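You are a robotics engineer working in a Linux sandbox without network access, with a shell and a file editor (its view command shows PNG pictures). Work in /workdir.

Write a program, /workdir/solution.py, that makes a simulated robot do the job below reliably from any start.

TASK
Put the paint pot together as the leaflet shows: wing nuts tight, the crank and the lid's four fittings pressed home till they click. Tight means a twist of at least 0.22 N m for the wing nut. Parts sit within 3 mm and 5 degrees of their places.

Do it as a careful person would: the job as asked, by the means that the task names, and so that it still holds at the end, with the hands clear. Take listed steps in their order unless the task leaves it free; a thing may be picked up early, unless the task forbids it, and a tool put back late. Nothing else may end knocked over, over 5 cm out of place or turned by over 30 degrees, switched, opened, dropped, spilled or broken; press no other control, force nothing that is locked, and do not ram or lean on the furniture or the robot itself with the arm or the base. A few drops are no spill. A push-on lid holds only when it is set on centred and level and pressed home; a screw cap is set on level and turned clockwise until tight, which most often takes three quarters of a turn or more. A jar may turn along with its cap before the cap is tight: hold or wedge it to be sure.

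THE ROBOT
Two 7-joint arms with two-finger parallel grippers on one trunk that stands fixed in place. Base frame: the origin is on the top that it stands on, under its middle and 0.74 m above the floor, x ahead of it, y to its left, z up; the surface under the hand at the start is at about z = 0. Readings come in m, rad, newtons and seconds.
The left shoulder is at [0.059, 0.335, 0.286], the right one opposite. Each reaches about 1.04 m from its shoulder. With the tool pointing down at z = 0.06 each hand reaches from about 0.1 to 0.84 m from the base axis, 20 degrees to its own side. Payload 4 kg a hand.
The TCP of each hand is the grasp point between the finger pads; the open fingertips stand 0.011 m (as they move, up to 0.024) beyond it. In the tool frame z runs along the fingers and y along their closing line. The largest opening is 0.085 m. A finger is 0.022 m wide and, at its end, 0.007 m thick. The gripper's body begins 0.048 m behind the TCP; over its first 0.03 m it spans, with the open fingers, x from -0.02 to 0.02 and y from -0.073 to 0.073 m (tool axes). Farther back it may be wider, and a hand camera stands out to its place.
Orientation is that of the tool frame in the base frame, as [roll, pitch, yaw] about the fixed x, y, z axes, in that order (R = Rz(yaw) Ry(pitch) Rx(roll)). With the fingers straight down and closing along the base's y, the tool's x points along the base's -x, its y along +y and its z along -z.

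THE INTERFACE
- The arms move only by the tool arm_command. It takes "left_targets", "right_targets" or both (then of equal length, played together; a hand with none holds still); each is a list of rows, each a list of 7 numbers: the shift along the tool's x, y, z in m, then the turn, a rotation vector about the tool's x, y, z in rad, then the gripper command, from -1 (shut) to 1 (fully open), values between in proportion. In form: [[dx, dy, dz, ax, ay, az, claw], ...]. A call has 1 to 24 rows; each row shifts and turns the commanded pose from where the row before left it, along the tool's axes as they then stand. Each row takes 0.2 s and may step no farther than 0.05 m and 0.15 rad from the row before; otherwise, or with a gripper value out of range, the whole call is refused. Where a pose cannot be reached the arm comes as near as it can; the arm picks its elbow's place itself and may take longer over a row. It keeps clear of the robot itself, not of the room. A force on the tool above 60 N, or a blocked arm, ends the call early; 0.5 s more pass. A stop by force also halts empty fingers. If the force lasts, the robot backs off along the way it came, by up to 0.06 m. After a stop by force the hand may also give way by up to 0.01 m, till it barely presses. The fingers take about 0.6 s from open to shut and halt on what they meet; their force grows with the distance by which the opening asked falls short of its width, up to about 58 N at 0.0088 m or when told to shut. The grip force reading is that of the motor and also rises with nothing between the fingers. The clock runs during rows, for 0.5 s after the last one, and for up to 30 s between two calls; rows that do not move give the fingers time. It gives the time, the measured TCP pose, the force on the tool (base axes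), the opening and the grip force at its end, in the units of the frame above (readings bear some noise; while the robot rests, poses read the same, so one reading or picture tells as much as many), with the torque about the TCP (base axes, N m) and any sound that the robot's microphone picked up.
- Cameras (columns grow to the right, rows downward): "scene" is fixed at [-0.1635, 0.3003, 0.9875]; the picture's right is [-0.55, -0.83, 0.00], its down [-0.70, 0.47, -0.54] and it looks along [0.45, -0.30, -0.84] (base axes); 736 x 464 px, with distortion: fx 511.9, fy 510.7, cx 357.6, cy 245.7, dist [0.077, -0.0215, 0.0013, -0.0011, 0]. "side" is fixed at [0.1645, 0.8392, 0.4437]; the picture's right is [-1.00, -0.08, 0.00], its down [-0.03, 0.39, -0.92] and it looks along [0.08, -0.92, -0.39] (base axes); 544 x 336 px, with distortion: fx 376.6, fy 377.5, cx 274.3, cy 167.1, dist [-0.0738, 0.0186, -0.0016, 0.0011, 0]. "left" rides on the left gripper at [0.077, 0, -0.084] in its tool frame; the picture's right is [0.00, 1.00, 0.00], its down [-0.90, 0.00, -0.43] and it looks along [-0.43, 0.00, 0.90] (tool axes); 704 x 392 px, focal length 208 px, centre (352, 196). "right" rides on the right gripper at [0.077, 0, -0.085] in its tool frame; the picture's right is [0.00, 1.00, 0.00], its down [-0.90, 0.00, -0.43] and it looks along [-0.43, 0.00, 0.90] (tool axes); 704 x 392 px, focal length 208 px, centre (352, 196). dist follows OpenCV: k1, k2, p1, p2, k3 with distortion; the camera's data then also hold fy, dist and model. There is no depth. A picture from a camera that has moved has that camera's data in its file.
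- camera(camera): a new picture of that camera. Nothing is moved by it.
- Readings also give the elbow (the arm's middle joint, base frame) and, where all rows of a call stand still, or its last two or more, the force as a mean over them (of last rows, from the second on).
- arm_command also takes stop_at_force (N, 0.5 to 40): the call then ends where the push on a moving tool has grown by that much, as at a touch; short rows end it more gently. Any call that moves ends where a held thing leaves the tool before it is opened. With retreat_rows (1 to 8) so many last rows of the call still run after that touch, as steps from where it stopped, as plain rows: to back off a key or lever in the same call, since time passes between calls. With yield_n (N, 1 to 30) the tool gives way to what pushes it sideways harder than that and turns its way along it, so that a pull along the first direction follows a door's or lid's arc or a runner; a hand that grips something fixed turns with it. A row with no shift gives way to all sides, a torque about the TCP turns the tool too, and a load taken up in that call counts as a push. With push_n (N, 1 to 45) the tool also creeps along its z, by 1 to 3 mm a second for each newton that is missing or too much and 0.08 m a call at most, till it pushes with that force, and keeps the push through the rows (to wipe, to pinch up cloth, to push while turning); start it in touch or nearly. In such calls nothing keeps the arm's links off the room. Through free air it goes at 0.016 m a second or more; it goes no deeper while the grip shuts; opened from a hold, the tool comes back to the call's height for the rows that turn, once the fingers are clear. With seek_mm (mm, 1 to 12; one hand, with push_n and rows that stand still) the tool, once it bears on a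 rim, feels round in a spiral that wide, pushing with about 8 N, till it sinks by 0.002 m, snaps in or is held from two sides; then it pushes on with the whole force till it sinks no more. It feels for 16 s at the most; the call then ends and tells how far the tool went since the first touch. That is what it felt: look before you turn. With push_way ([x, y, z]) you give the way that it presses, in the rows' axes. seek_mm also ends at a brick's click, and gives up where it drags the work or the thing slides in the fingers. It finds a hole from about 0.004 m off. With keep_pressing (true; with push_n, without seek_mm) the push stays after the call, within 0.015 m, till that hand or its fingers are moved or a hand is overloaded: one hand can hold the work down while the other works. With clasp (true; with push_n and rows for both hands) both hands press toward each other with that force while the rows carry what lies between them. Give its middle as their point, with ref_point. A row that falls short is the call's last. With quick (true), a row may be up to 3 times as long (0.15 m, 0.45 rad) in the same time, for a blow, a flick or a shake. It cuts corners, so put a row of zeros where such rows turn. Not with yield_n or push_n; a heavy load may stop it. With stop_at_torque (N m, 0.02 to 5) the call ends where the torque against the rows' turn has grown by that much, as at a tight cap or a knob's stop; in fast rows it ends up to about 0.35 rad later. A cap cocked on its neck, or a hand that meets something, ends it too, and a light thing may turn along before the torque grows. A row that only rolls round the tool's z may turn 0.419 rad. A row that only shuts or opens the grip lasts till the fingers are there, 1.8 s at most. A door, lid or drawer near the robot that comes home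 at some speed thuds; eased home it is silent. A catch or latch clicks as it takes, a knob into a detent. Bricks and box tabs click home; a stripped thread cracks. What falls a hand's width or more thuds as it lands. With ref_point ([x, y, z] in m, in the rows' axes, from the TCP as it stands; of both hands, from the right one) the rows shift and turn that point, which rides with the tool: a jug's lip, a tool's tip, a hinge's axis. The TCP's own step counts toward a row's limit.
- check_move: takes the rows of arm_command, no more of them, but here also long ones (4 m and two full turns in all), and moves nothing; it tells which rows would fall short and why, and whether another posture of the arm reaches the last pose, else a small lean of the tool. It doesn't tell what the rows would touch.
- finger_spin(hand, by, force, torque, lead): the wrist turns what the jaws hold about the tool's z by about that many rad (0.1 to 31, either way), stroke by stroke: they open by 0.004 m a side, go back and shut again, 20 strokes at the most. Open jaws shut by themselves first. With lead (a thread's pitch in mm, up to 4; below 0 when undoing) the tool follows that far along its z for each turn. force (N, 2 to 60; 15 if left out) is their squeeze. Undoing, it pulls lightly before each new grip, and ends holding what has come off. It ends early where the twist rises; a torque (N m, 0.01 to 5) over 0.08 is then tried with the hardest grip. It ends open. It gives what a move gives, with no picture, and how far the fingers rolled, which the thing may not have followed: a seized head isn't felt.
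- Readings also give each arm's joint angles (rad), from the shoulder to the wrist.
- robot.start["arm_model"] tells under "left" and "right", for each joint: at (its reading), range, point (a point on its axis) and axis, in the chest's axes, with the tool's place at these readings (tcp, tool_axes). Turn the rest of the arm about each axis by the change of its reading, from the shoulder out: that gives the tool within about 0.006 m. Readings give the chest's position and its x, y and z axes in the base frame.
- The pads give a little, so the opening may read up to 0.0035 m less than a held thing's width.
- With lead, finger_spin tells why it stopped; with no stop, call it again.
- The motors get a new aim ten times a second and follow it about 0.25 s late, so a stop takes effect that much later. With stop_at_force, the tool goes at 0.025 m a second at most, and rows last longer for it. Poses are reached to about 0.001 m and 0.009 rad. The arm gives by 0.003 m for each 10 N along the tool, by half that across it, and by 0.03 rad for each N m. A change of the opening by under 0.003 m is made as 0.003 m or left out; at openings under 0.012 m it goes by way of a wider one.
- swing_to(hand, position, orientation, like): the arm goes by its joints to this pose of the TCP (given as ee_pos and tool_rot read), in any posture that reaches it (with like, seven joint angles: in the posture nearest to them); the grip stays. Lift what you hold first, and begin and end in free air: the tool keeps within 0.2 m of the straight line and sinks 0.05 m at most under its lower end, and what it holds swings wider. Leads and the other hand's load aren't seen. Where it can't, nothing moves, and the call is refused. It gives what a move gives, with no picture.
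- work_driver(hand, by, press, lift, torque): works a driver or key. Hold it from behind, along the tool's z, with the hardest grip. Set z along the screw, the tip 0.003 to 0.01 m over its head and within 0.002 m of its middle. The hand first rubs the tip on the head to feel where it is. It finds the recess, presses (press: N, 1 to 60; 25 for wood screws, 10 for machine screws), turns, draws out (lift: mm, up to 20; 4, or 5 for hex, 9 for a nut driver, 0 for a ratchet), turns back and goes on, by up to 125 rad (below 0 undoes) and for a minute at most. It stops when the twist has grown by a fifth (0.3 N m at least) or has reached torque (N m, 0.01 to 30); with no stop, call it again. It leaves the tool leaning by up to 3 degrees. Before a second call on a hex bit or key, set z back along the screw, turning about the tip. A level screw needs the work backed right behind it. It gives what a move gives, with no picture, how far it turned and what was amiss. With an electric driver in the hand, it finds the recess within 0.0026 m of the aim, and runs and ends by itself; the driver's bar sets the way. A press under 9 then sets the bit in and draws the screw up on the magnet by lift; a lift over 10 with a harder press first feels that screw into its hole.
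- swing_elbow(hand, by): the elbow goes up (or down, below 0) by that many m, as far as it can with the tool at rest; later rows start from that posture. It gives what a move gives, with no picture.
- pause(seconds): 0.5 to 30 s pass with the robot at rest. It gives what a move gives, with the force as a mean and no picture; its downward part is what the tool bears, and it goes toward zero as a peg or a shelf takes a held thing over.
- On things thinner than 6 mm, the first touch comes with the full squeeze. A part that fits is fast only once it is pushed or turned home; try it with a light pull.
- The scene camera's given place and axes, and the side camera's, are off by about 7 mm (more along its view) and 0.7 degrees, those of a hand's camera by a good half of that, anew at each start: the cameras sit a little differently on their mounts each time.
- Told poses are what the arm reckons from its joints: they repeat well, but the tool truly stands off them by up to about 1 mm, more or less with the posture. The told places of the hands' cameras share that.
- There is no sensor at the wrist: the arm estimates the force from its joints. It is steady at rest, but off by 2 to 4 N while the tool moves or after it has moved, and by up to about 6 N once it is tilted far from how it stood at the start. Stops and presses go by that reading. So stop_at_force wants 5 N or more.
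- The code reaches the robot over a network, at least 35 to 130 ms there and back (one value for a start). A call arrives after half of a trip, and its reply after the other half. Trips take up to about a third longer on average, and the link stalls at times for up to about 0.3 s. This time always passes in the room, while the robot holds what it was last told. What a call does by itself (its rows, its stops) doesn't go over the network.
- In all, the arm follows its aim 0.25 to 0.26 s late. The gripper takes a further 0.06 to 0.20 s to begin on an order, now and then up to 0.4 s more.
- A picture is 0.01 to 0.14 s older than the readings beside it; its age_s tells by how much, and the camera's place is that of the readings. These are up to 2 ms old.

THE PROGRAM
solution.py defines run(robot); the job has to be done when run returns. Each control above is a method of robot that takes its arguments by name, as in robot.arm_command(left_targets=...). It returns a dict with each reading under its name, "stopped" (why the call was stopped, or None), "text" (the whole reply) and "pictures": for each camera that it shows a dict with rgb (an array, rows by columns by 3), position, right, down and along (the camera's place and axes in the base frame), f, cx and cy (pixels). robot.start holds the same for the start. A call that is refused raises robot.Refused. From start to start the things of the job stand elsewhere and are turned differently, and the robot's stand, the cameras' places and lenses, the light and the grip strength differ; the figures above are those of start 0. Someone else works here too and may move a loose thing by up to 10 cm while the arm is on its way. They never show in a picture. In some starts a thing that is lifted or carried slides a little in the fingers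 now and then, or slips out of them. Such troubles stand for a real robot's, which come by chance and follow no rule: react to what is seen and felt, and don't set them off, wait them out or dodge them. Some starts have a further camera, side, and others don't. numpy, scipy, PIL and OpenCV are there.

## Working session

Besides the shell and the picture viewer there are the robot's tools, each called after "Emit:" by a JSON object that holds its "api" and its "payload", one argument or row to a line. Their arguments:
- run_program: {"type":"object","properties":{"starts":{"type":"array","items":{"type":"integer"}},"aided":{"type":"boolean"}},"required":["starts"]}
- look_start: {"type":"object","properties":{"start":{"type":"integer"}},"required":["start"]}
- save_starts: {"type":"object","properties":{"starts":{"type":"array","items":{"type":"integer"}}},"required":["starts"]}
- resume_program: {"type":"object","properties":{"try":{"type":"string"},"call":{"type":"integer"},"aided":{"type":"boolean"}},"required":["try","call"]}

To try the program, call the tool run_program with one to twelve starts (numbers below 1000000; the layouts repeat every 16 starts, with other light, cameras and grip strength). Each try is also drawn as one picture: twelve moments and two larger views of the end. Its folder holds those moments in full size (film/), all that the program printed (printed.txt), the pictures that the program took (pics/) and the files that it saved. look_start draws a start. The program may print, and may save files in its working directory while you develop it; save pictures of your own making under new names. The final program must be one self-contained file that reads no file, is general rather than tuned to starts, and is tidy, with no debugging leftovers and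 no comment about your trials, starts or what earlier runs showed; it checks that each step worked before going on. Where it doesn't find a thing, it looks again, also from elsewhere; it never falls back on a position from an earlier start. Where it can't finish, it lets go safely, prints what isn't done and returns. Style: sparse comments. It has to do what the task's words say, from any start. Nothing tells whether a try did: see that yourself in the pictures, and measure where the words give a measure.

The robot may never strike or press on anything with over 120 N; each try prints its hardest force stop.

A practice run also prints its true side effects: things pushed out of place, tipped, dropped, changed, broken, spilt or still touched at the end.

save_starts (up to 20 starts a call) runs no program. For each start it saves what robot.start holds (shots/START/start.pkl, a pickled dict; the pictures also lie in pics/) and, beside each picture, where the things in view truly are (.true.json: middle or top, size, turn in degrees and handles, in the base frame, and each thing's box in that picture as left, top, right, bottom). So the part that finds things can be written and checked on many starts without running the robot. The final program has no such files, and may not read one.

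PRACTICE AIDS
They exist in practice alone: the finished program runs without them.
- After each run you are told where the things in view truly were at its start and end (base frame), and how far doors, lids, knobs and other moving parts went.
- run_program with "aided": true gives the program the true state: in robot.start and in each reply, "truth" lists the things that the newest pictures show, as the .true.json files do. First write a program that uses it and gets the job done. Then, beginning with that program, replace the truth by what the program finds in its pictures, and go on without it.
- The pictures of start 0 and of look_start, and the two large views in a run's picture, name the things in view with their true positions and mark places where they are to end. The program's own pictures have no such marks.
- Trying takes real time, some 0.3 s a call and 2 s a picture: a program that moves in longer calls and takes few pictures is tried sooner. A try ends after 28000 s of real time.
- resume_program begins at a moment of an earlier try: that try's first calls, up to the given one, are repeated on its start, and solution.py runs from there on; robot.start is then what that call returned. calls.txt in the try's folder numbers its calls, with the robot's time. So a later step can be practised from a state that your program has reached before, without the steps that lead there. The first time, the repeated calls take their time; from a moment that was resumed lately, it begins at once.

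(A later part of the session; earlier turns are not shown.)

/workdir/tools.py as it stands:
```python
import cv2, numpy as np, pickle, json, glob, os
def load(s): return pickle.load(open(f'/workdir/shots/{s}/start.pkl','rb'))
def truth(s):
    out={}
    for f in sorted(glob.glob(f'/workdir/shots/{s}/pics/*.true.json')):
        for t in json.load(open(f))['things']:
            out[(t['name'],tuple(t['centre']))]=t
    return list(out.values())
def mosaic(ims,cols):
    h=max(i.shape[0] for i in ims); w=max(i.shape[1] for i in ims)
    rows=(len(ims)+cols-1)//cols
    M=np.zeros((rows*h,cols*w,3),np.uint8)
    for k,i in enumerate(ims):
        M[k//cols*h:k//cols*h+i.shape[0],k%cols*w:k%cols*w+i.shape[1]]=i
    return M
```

View /workdir/tmp/a.png

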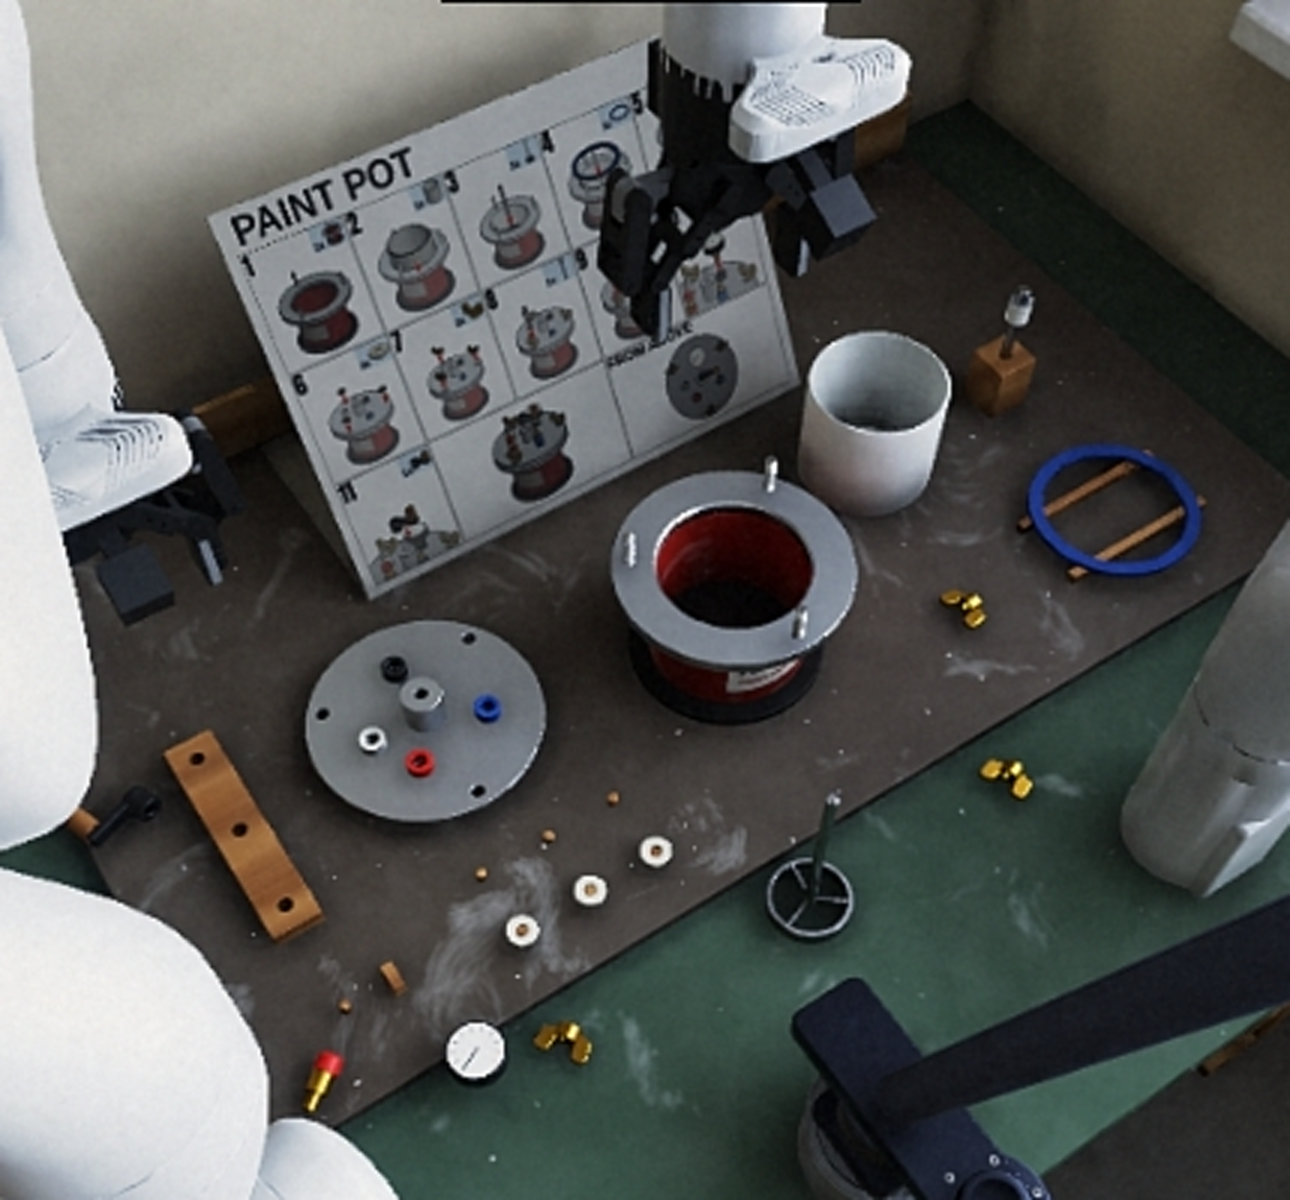

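View /workdir/tmp/m0.png

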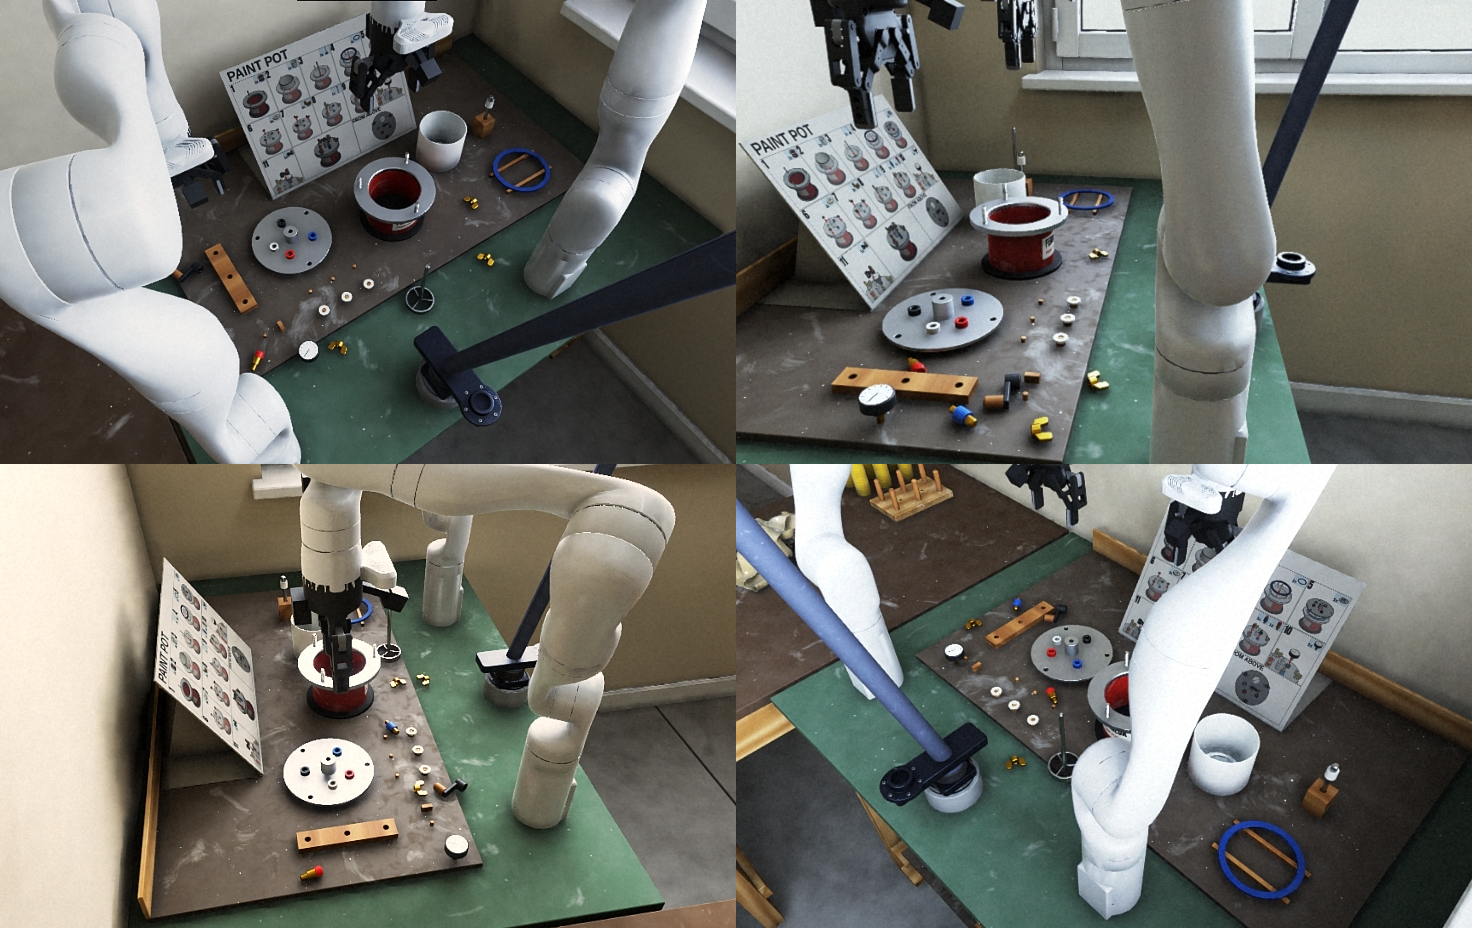

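View /workdir/tmp/m1.png

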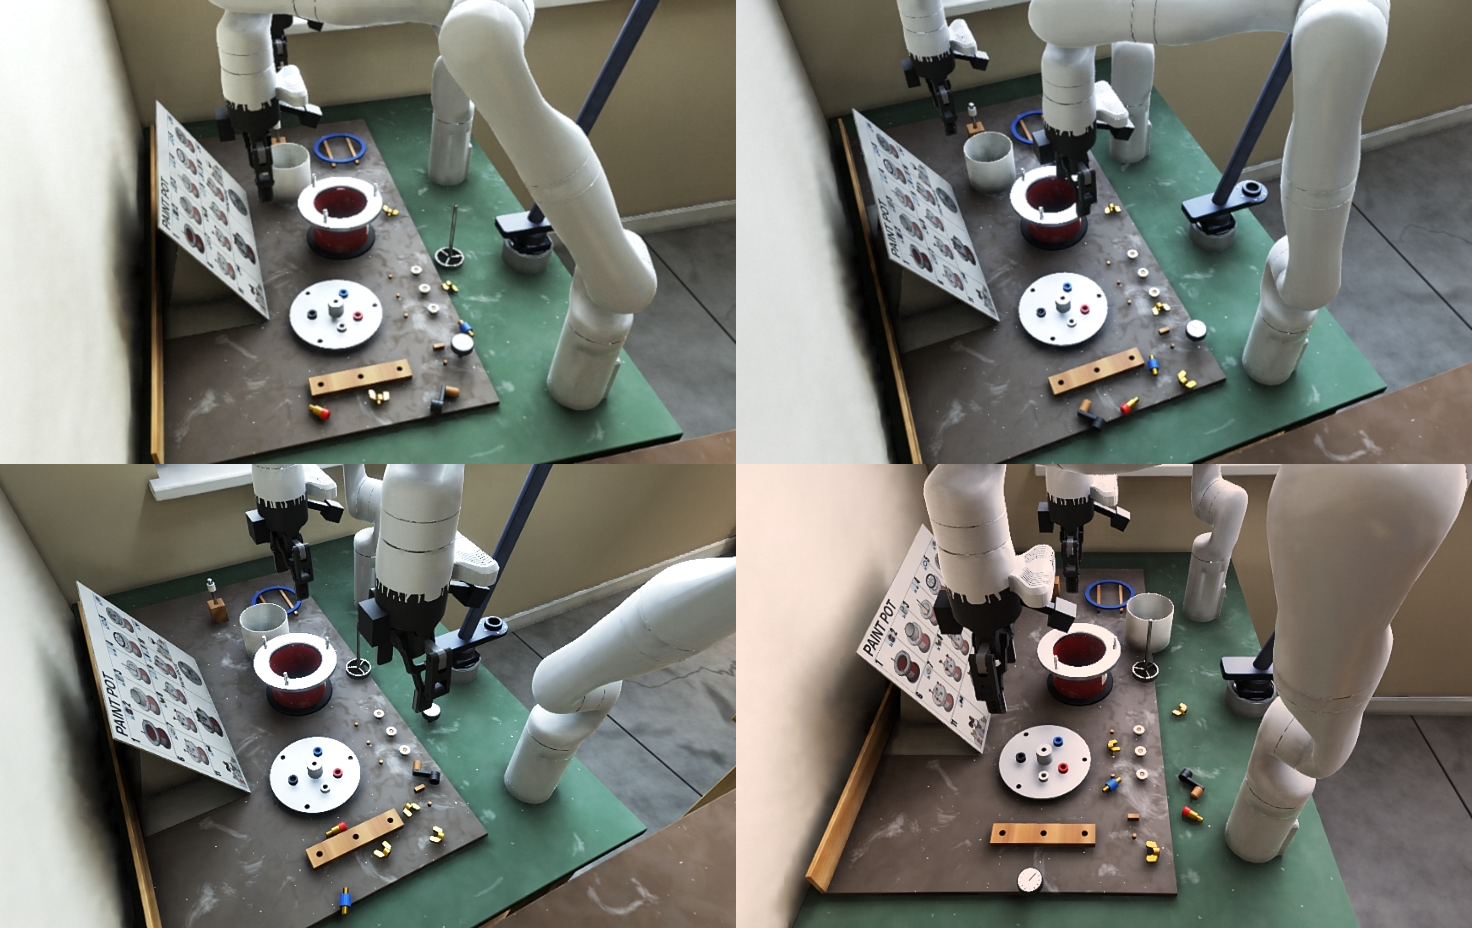

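View /workdir/tmp/m2.png

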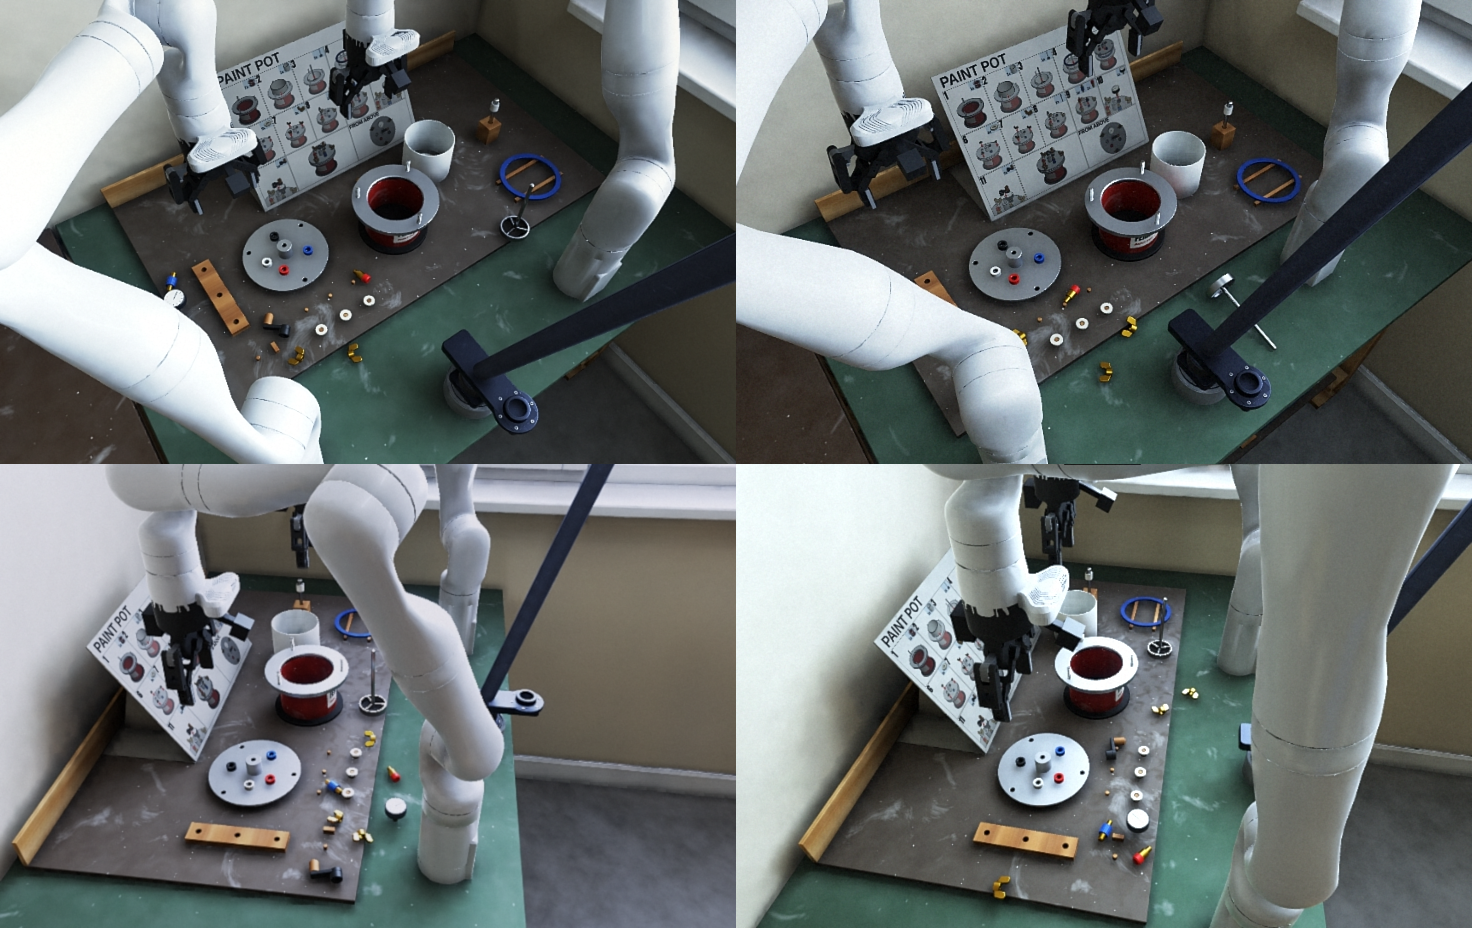

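```bash
cd /workdir; python3 -c "
from tools import *
from collections import defaultdict
D=defaultdict(list)
for s in range(16):
    for t in truth(s): D[t['name']].append((s,t))
    d=load(s); print(s,d['left_ee_pos'],d['right_ee_pos'],d['chest position'],list(d['pictures']),d['pictures']['left']['f'],d['pictures']['right']['f'],d['pictures']['left']['rgb'].shape, d['left_tool_rot'])
for n,l in D.items():
    print(n)
    print('  '+' | '.join(f\"{s}:{t['centre'][0]:.3f},{t['centre'][1]:.3f},{t['centre'][2]:.3f} y{t['yaw']:.0f} t{t['tilt']}\" for s,t in l if n not in ('nylon washer',)))
"
```

```text
0 [0.3865, 0.25, 0.34] [0.3599, -0.1087, 0.3941] [0.0, -0.0001, 0.2859] ['scene', 'right', 'left', 'side'] 207.6 207.6 (392, 704, 3) [3.14, 0.0, -3.14]
1 [0.4148, 0.1983, 0.3595] [0.3501, -0.1383, 0.3781] [-0.0002, -0.0001, 0.2859] ['scene', 'right', 'left', 'side'] 207.6 207.6 (392, 704, 3) [3.141, 0.0, -3.141]
2 [0.4295, 0.3339, 0.3978] [0.3678, -0.0789, 0.3842] [0.0002, -0.0001, 0.2858] ['scene', 'right', 'left', 'side'] 207.6 207.6 (392, 704, 3) [3.141, 0.002, -3.141]
3 [0.4288, 0.1662, 0.302] [0.4236, -0.1799, 0.343] [0.0001, -0.0001, 0.2858] ['scene', 'right', 'left', 'side'] 207.6 207.6 (392, 704, 3) [3.141, 0.0, 3.142]
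4 [0.5378, 0.0784, 0.353] [0.4588, -0.2918, 0.3368] [0.0003, 0.0002, 0.2858] ['scene', 'right', 'left', 'side'] 207.6 207.6 (392, 704, 3) [3.141, 0.0, 3.142]
5 [0.3598, 0.1105, 0.364] [0.4959, -0.2229, 0.3118] [0.0001, -0.0001, 0.2859] ['scene', 'right', 'left', 'side'] 207.6 207.6 (392, 704, 3) [3.14, 0.0, 3.138]
6 [0.3557, 0.2909, 0.3932] [0.3739, -0.0425, 0.3427] [0.0001, 0.0, 0.2858] ['scene', 'right', 'left', 'side'] 207.6 207.6 (392, 704, 3) [3.141, 0.0, -3.142]
7 [0.4491, 0.3061, 0.3566] [0.3745, -0.0356, 0.2995] [-0.0, 0.0, 0.2859] ['scene', 'right', 'left', 'side'] 207.6 207.6 (392, 704, 3) [3.141, 0.0, -3.141]
8 [0.4028, 0.223, 0.3153] [0.4523, -0.083, 0.3073] [-0.0001, -0.0002, 0.2859] ['scene', 'right', 'left', 'side'] 207.6 207.6 (392, 704, 3) [3.14, 0.0, 3.14]
9 [0.3551, 0.2921, 0.3531] [0.3685, -0.0738, 0.4023] [-0.0001, -0.0001, 0.2859] ['scene', 'right', 'left', 'side'] 207.6 207.6 (392, 704, 3) [-3.138, -0.002, -3.141]
10 [0.4554, 0.2961, 0.3289] [0.3643, -0.0956, 0.3536] [-0.0, 0.0001, 0.286] ['scene', 'right', 'left', 'side'] 207.6 207.6 (392, 704, 3) [3.141, 0.0, 3.141]
11 [0.4109, 0.2075, 0.3507] [0.4332, -0.1535, 0.3501] [-0.0, 0.0001, 0.2857] ['scene', 'right', 'left', 'side'] 207.6 207.6 (392, 704, 3) [3.141, 0.002, -3.141]
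12 [0.3587, 0.2874, 0.3729] [0.3756, -0.0256, 0.3452] [0.0, -0.0001, 0.2858] ['scene', 'right', 'left', 'side'] 207.6 207.6 (392, 704, 3) [-3.141, -0.002, -3.141]
13 [0.4368, 0.3236, 0.3524] [0.3758, -0.0051, 0.3436] [0.0, 0.0002, 0.2859] ['scene', 'right', 'left', 'side'] 207.6 207.6 (392, 704, 3) [-3.141, 0.0, 3.141]
14 [0.4255, 0.1737, 0.3545] [0.3551, -0.124, 0.3948] [0.0001, 0.0002, 0.2857] ['scene', 'right', 'left', 'side'] 207.6 207.6 (392, 704, 3) [3.141, 0.0, -3.142]
15 [0.3211, 0.1953, 0.3906] [0.4382, -0.1387, 0.3537] [0.0002, -0.0, 0.2859] ['scene', 'right', 'left', 'side'] 207.6 207.6 (392, 704, 3) [-3.141, 0.0, 3.14]
pot liner
  0:0.455,-0.345,0.061 y-90 t0 | 1:0.472,-0.363,0.061 y71 t0 | 2:0.400,-0.223,0.061 y-173 t0 | 3:0.351,-0.322,0.061 y-5 t0 | 4:0.455,-0.345,0.061 y-90 t0 | 5:0.405,-0.345,0.061 y-90 t0 | 6:0.381,-0.266,0.061 y100 t0 | 7:0.209,-0.200,0.061 y2 t0 | 8:0.463,-0.256,0.061 y-175 t0 | 9:0.376,-0.267,0.061 y-13 t0 | 10:0.434,-0.225,0.061 y-95 t0 | 11:0.466,-0.360,0.061 y-54 t0 | 12:0.459,-0.279,0.061 y146 t0 | 13:0.458,-0.266,0.061 y-119 t0 | 14:0.415,-0.315,0.061 y109 t0 | 15:0.420,-0.310,0.061 y85 t0
paint stirrer
  0:0.161,-0.068,0.077 y-130 t0 | 1:0.495,-0.576,0.089 y143 t0 | 2:0.232,-0.175,0.089 y-78 t0 | 3:0.161,-0.118,0.089 y73 t0 | 4:0.161,-0.027,0.077 y-67 t0 | 5:0.226,-0.348,0.089 y-151 t0 | 6:0.219,-0.094,0.089 y94 t0 | 7:0.221,-0.075,0.089 y-134 t0 | 8:0.215,-0.301,0.089 y-21 t0 | 9:0.037,-0.143,0.017 y85 t100 | 10:0.230,-0.052,0.089 y-179 t0 | 11:0.247,-0.327,0.089 y-155 t0 | 12:0.170,-0.225,0.077 y84 t0 | 13:0.221,-0.042,0.089 y-63 t0 | 14:0.287,-0.277,0.089 y-172 t0 | 15:0.223,-0.274,0.089 y106 t0
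lid gasket
  0:0.300,-0.475,0.025 y-90 t0 | 1:0.300,-0.475,0.025 y-90 t0 | 2:0.300,-0.375,0.025 y-90 t0 | 3:0.250,-0.475,0.025 y-90 t0 | 4:0.300,-0.475,0.025 y-90 t0 | 5:0.250,-0.475,0.025 y-90 t0 | 6:0.300,-0.425,0.025 y-90 t0 | 7:0.300,-0.375,0.025 y-90 t0 | 8:0.300,-0.425,0.025 y-90 t0 | 9:0.250,-0.425,0.025 y-90 t0 | 10:0.300,-0.375,0.025 y-90 t0 | 11:0.300,-0.475,0.025 y-90 t0 | 12:0.300,-0.375,0.025 y-90 t0 | 13:0.300,-0.375,0.025 y-90 t0 | 14:0.250,-0.425,0.025 y-90 t0 | 15:0.300,-0.475,0.025 y-90 t0
pot lid
  0:0.430,0.085,0.040 y-90 t0 | 1:0.430,0.085,0.040 y-90 t0 | 2:0.430,0.185,0.040 y-90 t0 | 3:0.380,0.085,0.040 y-90 t0 | 4:0.430,0.085,0.040 y-90 t0 | 5:0.380,0.085,0.040 y-90 t0 | 6:0.430,0.135,0.040 y-90 t0 | 7:0.430,0.185,0.040 y-90 t0 | 8:0.430,0.135,0.040 y-90 t0 | 9:0.380,0.135,0.040 y-90 t0 | 10:0.430,0.185,0.040 y-90 t0 | 11:0.430,0.085,0.040 y-90 t0 | 12:0.430,0.185,0.040 y-90 t0 | 13:0.430,0.185,0.040 y-90 t0 | 14:0.380,0.135,0.040 y-90 t0 | 15:0.430,0.085,0.040 y-90 t0
nylon washer
  
wing nut
  0:0.292,-0.316,0.020 y-177 t90 | 0:0.161,-0.249,0.008 y-161 t90 | 0:0.168,0.130,0.008 y-146 t90 | 1:0.232,-0.181,0.020 y-147 t90 | 1:0.231,0.299,0.020 y-67 t90 | 1:0.183,0.187,0.008 y-56 t90 | 2:0.170,-0.073,0.008 y102 t90 | 2:0.236,-0.060,0.020 y-168 t90 | 2:0.266,0.258,0.020 y-92 t90 | 3:0.133,-0.227,0.007 y-121 t115 | 3:0.295,0.316,0.020 y-19 t90 | 3:0.110,-0.039,0.008 y-29 t90 | 4:0.399,0.284,0.020 y-8 t90 | 4:0.191,0.056,0.010 y-176 t92 | 4:0.243,-0.199,0.020 y-31 t90 | 5:0.200,0.155,0.020 y-178 t90 | 5:0.226,0.316,0.020 y-74 t90 | 5:0.183,-0.137,0.020 y171 t90 | 6:0.288,0.351,0.020 y41 t90 | 6:0.388,0.333,0.020 y25 t90 | 6:0.304,0.285,0.020 y-160 t90 | 7:0.236,0.369,0.020 y88 t90 | 7:0.151,0.036,0.008 y50 t90 | 7:0.298,0.145,0.020 y-77 t90 | 8:0.226,0.229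,0.020 y120 t90 | 8:0.505,-0.105,0.020 y-64 t90 | 8:0.176,0.137,0.008 y-18 t90 | 9:0.144,0.041,0.011 y120 t72 | 9:0.238,0.215,0.020 y-174 t90 | 9:0.100,0.128,0.008 y140 t90 | 10:0.205,0.312,0.019 y-159 t90 | 10:0.257,0.273,0.020 y70 t90 | 10:0.222,0.057,0.020 y100 t90 | 11:0.224,-0.120,0.020 y26 t90 | 11:0.162,-0.195,0.008 y157 t90 | 11:0.436,0.326,0.020 y-88 t90 | 12:0.170,0.081,0.008 y171 t90 | 12:0.182,0.138,0.008 y-159 t90 | 12:0.183,0.247,0.008 y-65 t90 | 13:0.333,-0.186,0.020 y81 t90 | 13:0.242,0.057,0.020 y-6 t90 | 13:0.159,0.219,0.008 y-100 t90 | 14:0.101,-0.051,0.008 y104 t90 | 14:0.166,0.345,0.020 y-56 t90 | 14:0.198,-0.077,0.020 y-79 t90 | 15:0.257,-0.041,0.020 y-79 t90 | 15:0.184,0.120,0.009 y117 t84 | 15:0.414,0.300,0.020 y-97 t90
pressure gauge
  0:0.183,0.186,0.020 y-109 t0 | 1:0.423,0.301,0.032 y-148 t0 | 2:0.245,0.416,0.032 y112 t0 | 3:0.195,0.246,0.032 y-66 t0 | 4:0.232,0.229,0.032 y146 t0 | 5:0.168,0.240,0.032 y75 t0 | 6:0.146,0.108,0.020 y67 t0 | 7:0.431,0.432,0.032 y5 t0 | 8:0.446,0.365,0.032 y88 t0 | 9:0.188,0.335,0.032 y161 t0 | 10:0.152,0.250,0.020 y-12 t0 | 11:0.235,0.181,0.032 y100 t0 | 12:0.479,0.400,0.032 y-51 t0 | 13:0.183,0.144,0.020 y9 t0 | 14:0.425,0.404,0.014 y9 t58 | 15:0.125,0.179,0.020 y106 t180
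relief valve
  0:0.227,0.278,0.020 y128 t86 | 1:0.425,0.202,0.020 y-45 t86 | 2:0.492,0.408,0.020 y12 t86 | 3:0.266,0.024,0.020 y-114 t86 | 4:0.503,0.288,0.020 y-115 t86 | 5:0.339,0.324,0.020 y-159 t86 | 6:0.445,0.261,0.020 y70 t86 | 7:0.158,0.292,0.008 y78 t86 | 8:0.302,0.034,0.020 y16 t86 | 9:0.259,0.089,0.020 y180 t86 | 10:0.167,0.139,0.008 y25 t86 | 11:0.219,0.228,0.020 y-125 t86 | 12:0.311,0.420,0.020 y-147 t86 | 13:0.253,0.410,0.020 y121 t86 | 14:0.184,0.289,0.020 y-107 t86 | 15:0.283,0.048,0.020 y143 t86
air coupler
  0:0.365,0.355,0.009 y57 t90 | 1:0.327,0.290,0.021 y150 t90 | 2:0.281,0.083,0.021 y135 t90 | 3:0.410,0.298,0.021 y-168 t90 | 4:0.202,0.177,0.021 y-166 t90 | 5:0.268,0.267,0.021 y79 t90 | 6:0.484,0.379,0.021 y147 t91 | 7:0.302,0.238,0.021 y-162 t90 | 8:0.503,0.355,0.021 y-39 t90 | 9:0.181,0.252,0.021 y-150 t90 | 10:0.274,0.201,0.021 y-128 t90 | 11:0.289,0.196,0.021 y78 t90 | 12:0.275,0.262,0.021 y-122 t90 | 13:0.441,0.425,0.021 y30 t90 | 14:0.413,0.325,0.021 y-114 t90 | 15:0.471,0.289,0.021 y-165 t90
pickup tube
  0:0.455,-0.485,0.072 y-90 t0 | 1:0.455,-0.485,0.072 y-90 t0 | 2:0.455,-0.385,0.072 y-90 t0 | 3:0.405,-0.485,0.072 y-90 t0 | 4:0.455,-0.485,0.072 y-90 t0 | 5:0.405,-0.485,0.072 y-90 t0 | 6:0.455,-0.435,0.072 y-90 t0 | 7:0.455,-0.385,0.072 y-90 t0 | 8:0.455,-0.435,0.072 y-90 t0 | 9:0.405,-0.435,0.072 y-90 t0 | 10:0.455,-0.385,0.072 y-90 t0 | 11:0.455,-0.485,0.072 y-90 t0 | 12:0.455,-0.385,0.072 y-90 t0 | 13:0.455,-0.385,0.072 y-90 t0 | 14:0.405,-0.435,0.072 y-90 t0 | 15:0.455,-0.485,0.072 y-90 t0
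stirrer crank
  0:0.485,0.308,0.021 y110 t90 | 1:0.294,0.239,0.021 y103 t90 | 2:0.208,0.262,0.019 y35 t89 | 3:0.449,0.210,0.021 y-149 t90 | 4:0.292,0.316,0.021 y-118 t90 | 5:0.409,0.318,0.021 y-46 t90 | 6:0.233,0.228,0.021 y-38 t90 | 7:0.155,0.227,0.009 y142 t90 | 8:0.303,0.228,0.021 y50 t90 | 9:0.360,0.394,0.015 y-61 t94 | 10:0.256,0.390,0.021 y14 t90 | 11:0.301,0.008,0.021 y-74 t90 | 12:0.376,0.389,0.021 y-22 t90 | 13:0.158,0.061,0.009 y-129 t90 | 14:0.358,0.333,0.021 y-152 t90 | 15:0.180,0.036,0.011 y-48 t119
paint pot
  0:0.370,-0.145,0.078 y-90 t0 | 1:0.370,-0.145,0.078 y-90 t0 | 2:0.370,-0.045,0.078 y-90 t0 | 3:0.320,-0.145,0.078 y-90 t0 | 4:0.370,-0.145,0.078 y-90 t0 | 6:0.370,-0.095,0.078 y-90 t0 | 7:0.370,-0.045,0.078 y-90 t0 | 8:0.370,-0.095,0.078 y-90 t0 | 9:0.320,-0.095,0.078 y-90 t0 | 10:0.370,-0.045,0.078 y-90 t0 | 11:0.370,-0.145,0.078 y-90 t0 | 12:0.370,-0.045,0.078 y-90 t0 | 13:0.370,-0.045,0.078 y-90 t0 | 14:0.320,-0.095,0.078 y-90 t0 | 15:0.370,-0.145,0.078 y-90 t0
leaflet
  5:0.602,-0.145,0.145 y-90 t0
```

```bash
cd /workdir; cat > solution.py <<'E'
import numpy as np, os, sys
from scipy.spatial.transform import Rotation as Rot
DOWN=np.array([[-1.,0,0],[0,1,0],[0,0,-1]])
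def rz(a): return Rot.from_rotvec([0,0,np.radians(a)]).as_matrix()
def ry(a): return Rot.from_rotvec([0,np.radians(a),0]).as_matrix()
def rx(a): return Rot.from_rotvec([np.radians(a),0,0]).as_matrix()
class S: pass
def pose(r,h): return np.array(r[h+'_ee_pos']),Rot.from_euler('xyz',r[h+'_tool_rot']).as_matrix()
def run(robot):
    print(os.getcwd(), os.path.exists('/workdir/tools.py'), [a for a in dir(robot) if not a.startswith('_')])
    st=S(); st.r=robot.start
    def move(h,p,R,g=1):
        p0,R0=pose(st.r,h); p=np.array(p,float)
        w=Rot.from_matrix(R0.T@R).as_rotvec()
        n=int(max(np.linalg.norm(p-p0)/0.045,np.linalg.norm(w)/0.14))+1
        rows=[];Rc=R0
        for i in range(n):
            rows.append(list(Rc.T@(p-p0)/n)+list(w/n)+[g]); Rc=Rc@Rot.from_rotvec(w/n).as_matrix()
        for i in range(0,n,24):
            st.r=robot.arm_command(**{h+'_targets':rows[i:i+24]})
        p1,R1=pose(st.r,h)
        print(h,'err',np.round((p1-p)*1000,1),np.round(np.degrees(Rot.from_matrix(R1@R.T).as_rotvec()),2),st.r['stopped'],st.r['t'],list(st.r['pictures']))
    def look(h,cam,R):
        move(h,np.array(cam)-R@np.array([0.077,0,-0.084]),R)
        r=robot.camera(camera=h)
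        return r
    R=ry(-30)@DOWN
    for k,(cam) in enumerate([(0.50,-0.03,0.36),(0.50,-0.145,0.36),(0.50,-0.26,0.36)]):
        r=look('right',cam,ry(-5)@DOWN)
        if k==0: print(st.r['text']); print(r['text']); print(r.keys())
    move('right',(0.40,-0.26,0.36),DOWN)
    Rf=rz(180)@DOWN
    for cam in [(0.46,-0.26,0.29),(0.46,-0.145,0.29),(0.46,-0.03,0.29)]:
        look('right',cam,ry(-35)@DOWN)
    print(robot.check_move(right_targets=[[0,0,-0.1,0,0,0,1]])['text'])
E
```

```text
(no output)
```

Emit:
{"api": "run_program", "payload": {
  "starts": [0],
  "aided": true
}}

```text
start 0: the program ran to its end; ended at 12 s after 14 calls; force stops 0; side effects: none; picture: runs/002_start0/film.png
truly, at the start (base frame, m): pot liner middle [0.455, -0.345, 0.061], turned -90.0 degrees; paint stirrer middle [0.161, -0.068, 0.077], turned -130.0 degrees; lid gasket middle [0.3, -0.475, 0.025], turned -90.0 degrees; pot lid middle [0.43, 0.085, 0.04], turned -90.0 degrees; nylon washer middle [0.245, 0.005, 0.023], turned -90.0 degrees; nylon washer middle [0.245, 0.06, 0.023], turned -90.0 degrees; nylon washer middle [0.245, 0.115, 0.023], turned -90.0 degrees; wing nut middle [0.292, -0.316, 0.02], turned -177.0 degrees; wing nut middle [0.161, -0.249, 0.008], turned -161.0 degrees; wing nut middle [0.168, 0.13, 0.008], turned -146.0 degrees; pressure gauge middle [0.183, 0.186, 0.02], turned -109.0 degrees; relief valve middle [0.227, 0.278, 0.02], turned 128.0 degrees; air coupler middle [0.365, 0.355, 0.009], turned 57.0 degrees; pickup tube middle [0.455, -0.485, 0.072], turned -90.0 degrees; stirrer crank middle [0.485, 0.308, 0.021], turned 110.0 degrees; paint pot middle [0.37, -0.145, 0.078], turned -90.0 degrees
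truly, at the end (base frame, m): pot liner middle [0.455, -0.345, 0.061], turned -90.0 degrees; paint stirrer middle [0.161, -0.068, 0.077], turned -130.0 degrees; lid gasket middle [0.3, -0.475, 0.025], turned -90.0 degrees; pot lid middle [0.43, 0.085, 0.04], turned -90.0 degrees; nylon washer middle [0.245, 0.005, 0.023], turned -90.0 degrees; nylon washer middle [0.245, 0.06, 0.023], turned -90.0 degrees; nylon washer middle [0.245, 0.115, 0.023], turned -90.0 degrees; wing nut middle [0.292, -0.316, 0.02], turned -177.0 degrees; wing nut middle [0.161, -0.249, 0.008], turned -161.0 degrees; wing nut middle [0.168, 0.13, 0.008], turned -146.0 degrees; pressure gauge middle [0.183, 0.186, 0.02], turned -109.0 degrees; relief valve middle [0.227, 0.278, 0.02], turned 128.0 degrees; air coupler middle [0.365, 0.355, 0.009], turned 57.0 degrees; pickup tube middle [0.455, -0.485, 0.072], turned -90.0 degrees; stirrer crank middle [0.485, 0.308, 0.021], turned 110.0 degrees; leaflet middle [0.652, -0.145, 0.145], turned -90.0 degrees
/workdir/runs/002_start0 True ['Refused', 'start']
right err [0.5 0.1 0.7] [-0.09  0.19 -0.1 ] None 1.8 []
t: 1.8
left_ee_pos: [0.3865, 0.2499, 0.34]
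left_tool_rot: [3.14, 0.002, -3.14]
left_force: [0.1, 0.3, -0.1]
left_torque: [-0.02, 0.0, 0.01]
left_finger_gap: 0.0853
left_grasp_force: 0.0
left_joint angles: [-0.253, 0.089, -0.538, 1.674, 0.049, 1.391, 2.848]
left_elbow: [0.091, 0.345, 0.7049]
right_ee_pos: [0.5845, -0.0299, 0.2837]
right_tool_rot: [-3.14, 0.084, 3.14]
right_force: [1.5, 0.3, 1.7]
right_torque: [-0.12, 0.43, 0.04]
right_finger_gap: 0.0853
right_grasp_force: 0.1
right_joint angles: [0.421, 0.712, -0.281, 0.927, 0.234, 1.459, 2.489]
right_elbow: [0.312, -0.2231, 0.6062]
right joints allow a turn about the tool's z of: [6.109, -0.698]
chest position: [0.0, -0.0001, 0.2859]
chest axes: [[1.0, 0.0, 0.0], [0.0, 1.0, 0.0], [0.0, 0.0, 1.0]]
taken
dict_keys(['stopped', 'text', 'taken', 'truth', 'pictures'])
right err [-0.9 -0.3 -1.3] [ 0.21 -0.1  -0.02] None 3.0 []
right err [ 0.1 -0.6  0.4] [ 0.21 -0.1  -0.02] None 4.2 []
right err [1.5 1.5 0.1] [-0.09  0.11 -0.03] None 6.6 []
right err [-0.5 -1.   0.3] [-0.26 -0.18  0.19] None 9.0 []
right err [0.2 0.8 1.1] [-0.17 -0.18 -0.21] None 10.2 []
right err [ 0.2 -0.1 -0.3] [ 0.12  0.28 -0.18] None 11.5 []
every row is in reach
```

```bash
cd /workdir; ls -R runs/002_start0; cat runs/002_start0/calls.txt | cut -c1-200; python3 -c "
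from tools import *
fs=sorted(glob.glob('runs/002_start0/pics/*right.png'))
print(fs)
cv2.imwrite('tmp/a.png',mosaic([cv2.imread(f)[::-1,::-1] for f in fs[-6:]],2))
"
```

```text
runs/002_start0:
calls.txt
film
film.png
pics
printed.txt
solution.py

runs/002_start0/film:
00_0s.png
01_0s.png
02_0s.png
03_7s.png
04_7s.png
05_7s.png
06_7s.png
07_7s.png
08_7s.png
09_12s.png
10_12s.png
11_12s.png

runs/002_start0/pics:
000_left.json
000_left.png
000_right.json
000_right.png
000_scene.json
000_scene.png
000_side.json
000_side.png
002_right.json
002_right.png
004_right.json
004_right.png
006_right.json
006_right.png
010_right.json
010_right.png
012_right.json
012_right.png
014_right.json
014_right.png
1 1.8 s arm_command
2 1.8 s camera
3 3.0 s arm_command
4 3.1 s camera
5 4.2 s arm_command
6 4.3 s camera
7 6.6 s arm_command
8 9.0 s arm_command
9 9.1 s camera
10 10.2 s arm_command
11 10.3 s camera
12 11.5 s arm_command
13 11.5 s camera
14 11.6 s check_move
['runs/002_start0/pics/000_right.png', 'runs/002_start0/pics/002_right.png', 'runs/002_start0/pics/004_right.png', 'runs/002_start0/pics/006_right.png', 'runs/002_start0/pics/010_right.png', 'runs/002_start0/pics/012_right.png', 'runs/002_start0/pics/014_right.png']
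```

View /workdir/tmp/a.png

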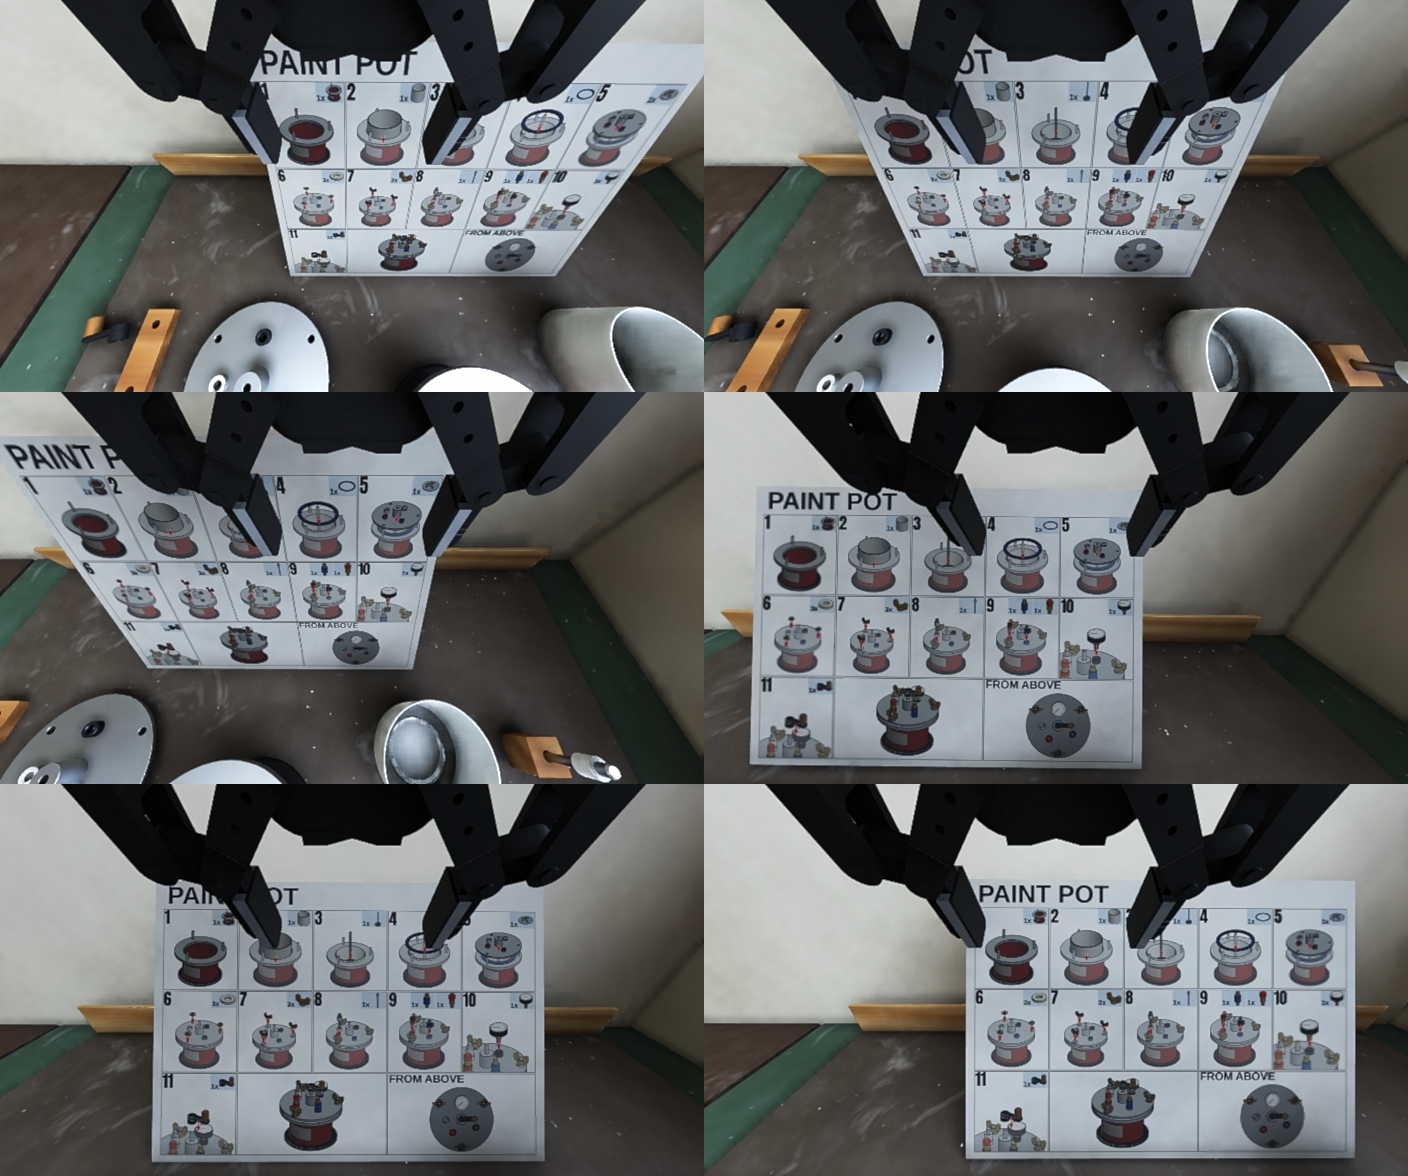

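```bash
cd /workdir; cat > dev.py <<'E'
import numpy as np, os, sys, pickle
from scipy.spatial.transform import Rotation as Rot
DOWN=np.array([[-1.,0,0],[0,1,0],[0,0,-1]])
CAM=np.array([0.077,0,-0.084])
ALONG=np.array([-0.4304,0,0.9027])
def rz(a): return Rot.from_rotvec([0,0,np.radians(a)]).as_matrix()
def ry(a): return Rot.from_rotvec([0,np.radians(a),0]).as_matrix()
def rx(a): return Rot.from_rotvec([np.radians(a),0,0]).as_matrix()
def pose(r,h): return np.array(r[h+'_ee_pos']),Rot.from_euler('xyz',r[h+'_tool_rot']).as_matrix()
np.set_printoptions(precision=4,suppress=True,linewidth=200)
class Dev:
    def __init__(s,robot):
        s.robot=robot; s.r=robot.start; s.g={'left':1,'right':1}; s.shots=[]
    def pose(s,h): return pose(s.r,h)
    def rows(s,h,p,R,g,step=0.045,n=None):
        p0,R0=pose(s.r,h); p=np.array(p,float)
        w=Rot.from_matrix(R0.T@R).as_rotvec()
        n=n or int(max(np.linalg.norm(p-p0)/step,np.linalg.norm(w)/0.14))+1
        rows=[];Rc=R0
        for i in range(n):
            rows.append(list(Rc.T@(p-p0)/n)+list(w/n)+[g]); Rc=Rc@Rot.from_rotvec(w/n).as_matrix()
        return rows
    def move(s,h,p,R=None,g=None,step=0.045,quiet=False,**kw):
        if g is not None: s.g[h]=g
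        if R is None: R=s.pose(h)[1]
        rows=s.rows(h,p,R,s.g[h],step)
        for i in range(0,len(rows),24):
            s.r=s.robot.arm_command(**{h+'_targets':rows[i:i+24]},**kw)
            if s.r['stopped']: break
        p1,R1=s.pose(h)
        if not quiet or s.r['stopped'] or np.linalg.norm(p1-p)>0.003: print(h,'at',p1,'err',np.round((p1-p)*1000,1),np.round(np.degrees(Rot.from_matrix(R1@R.T).as_rotvec()),2),s.r['stopped'],s.r['t'],'F',s.r[h+'_force'],'gap',s.r[h+'_finger_gap'])
    def grip(s,h,g):
        s.g[h]=g
        s.r=s.robot.arm_command(**{h+'_targets':[[0,0,0,0,0,0,g]]})
        print('grip',h,g,s.r[h+'_finger_gap'],s.r[h+'_grasp_force'],s.r['t'],s.r[h+'_force'])
    def snap(s,cam,tag=''):
        r=s.robot.camera(camera=cam)
        s.shots.append(dict(tag=tag,cam=cam,pic=r['pictures'][cam],truth=r.get('truth'),state={k:v for k,v in s.r.items() if k not in('pictures','truth')}))
        return r
    def look(s,h,target,R,dist,tag=''):
        p=np.array(target)-R@ALONG*dist-R@CAM
        s.move(h,p,R,quiet=True)
        return s.snap(h,tag)
    def save(s): pickle.dump(s.shots,open('shots.pkl','wb'))
    def things(s,name,r=None): return [t for t in (r or s.robot.start)['truth'] if t['name']==name]
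E
cat > solution.py <<'E'
import sys; sys.path.insert(0,'/workdir')
from dev import *
def run(robot):
    d=Dev(robot)
    print(robot.start['truth'][:2])
    d.move('left',(0.35,0.35,0.34),DOWN)
    n=np.array([-0.808,0,0.589]); up=np.array([0.589,0,0.808]); c=np.array([0.652,-0.145,0.145])
    R=ry(-40)@DOWN
    for v,u in [(0.06,0.12),(0.06,0),(0.06,-0.12),(-0.02,-0.12),(-0.02,0),(-0.02,0.12)]:
        tcp=c+n*0.03+up*(v+0.075)+np.array([0,u,0])
        d.move('right',tcp,R); d.snap('right','leaf')
    R=ry(-20)@DOWN
    for v,u in [(-0.10,0.12),(-0.10,0),(-0.10,-0.12)]:
        tcp=c+n*0.035+up*(v+0.04)+np.array([0,u,0])
        d.move('right',tcp,R); d.snap('right','leaf')
    d.move('right',(0.45,-0.2,0.3),DOWN)
    d.save()
E
```

```text
(no output)
```

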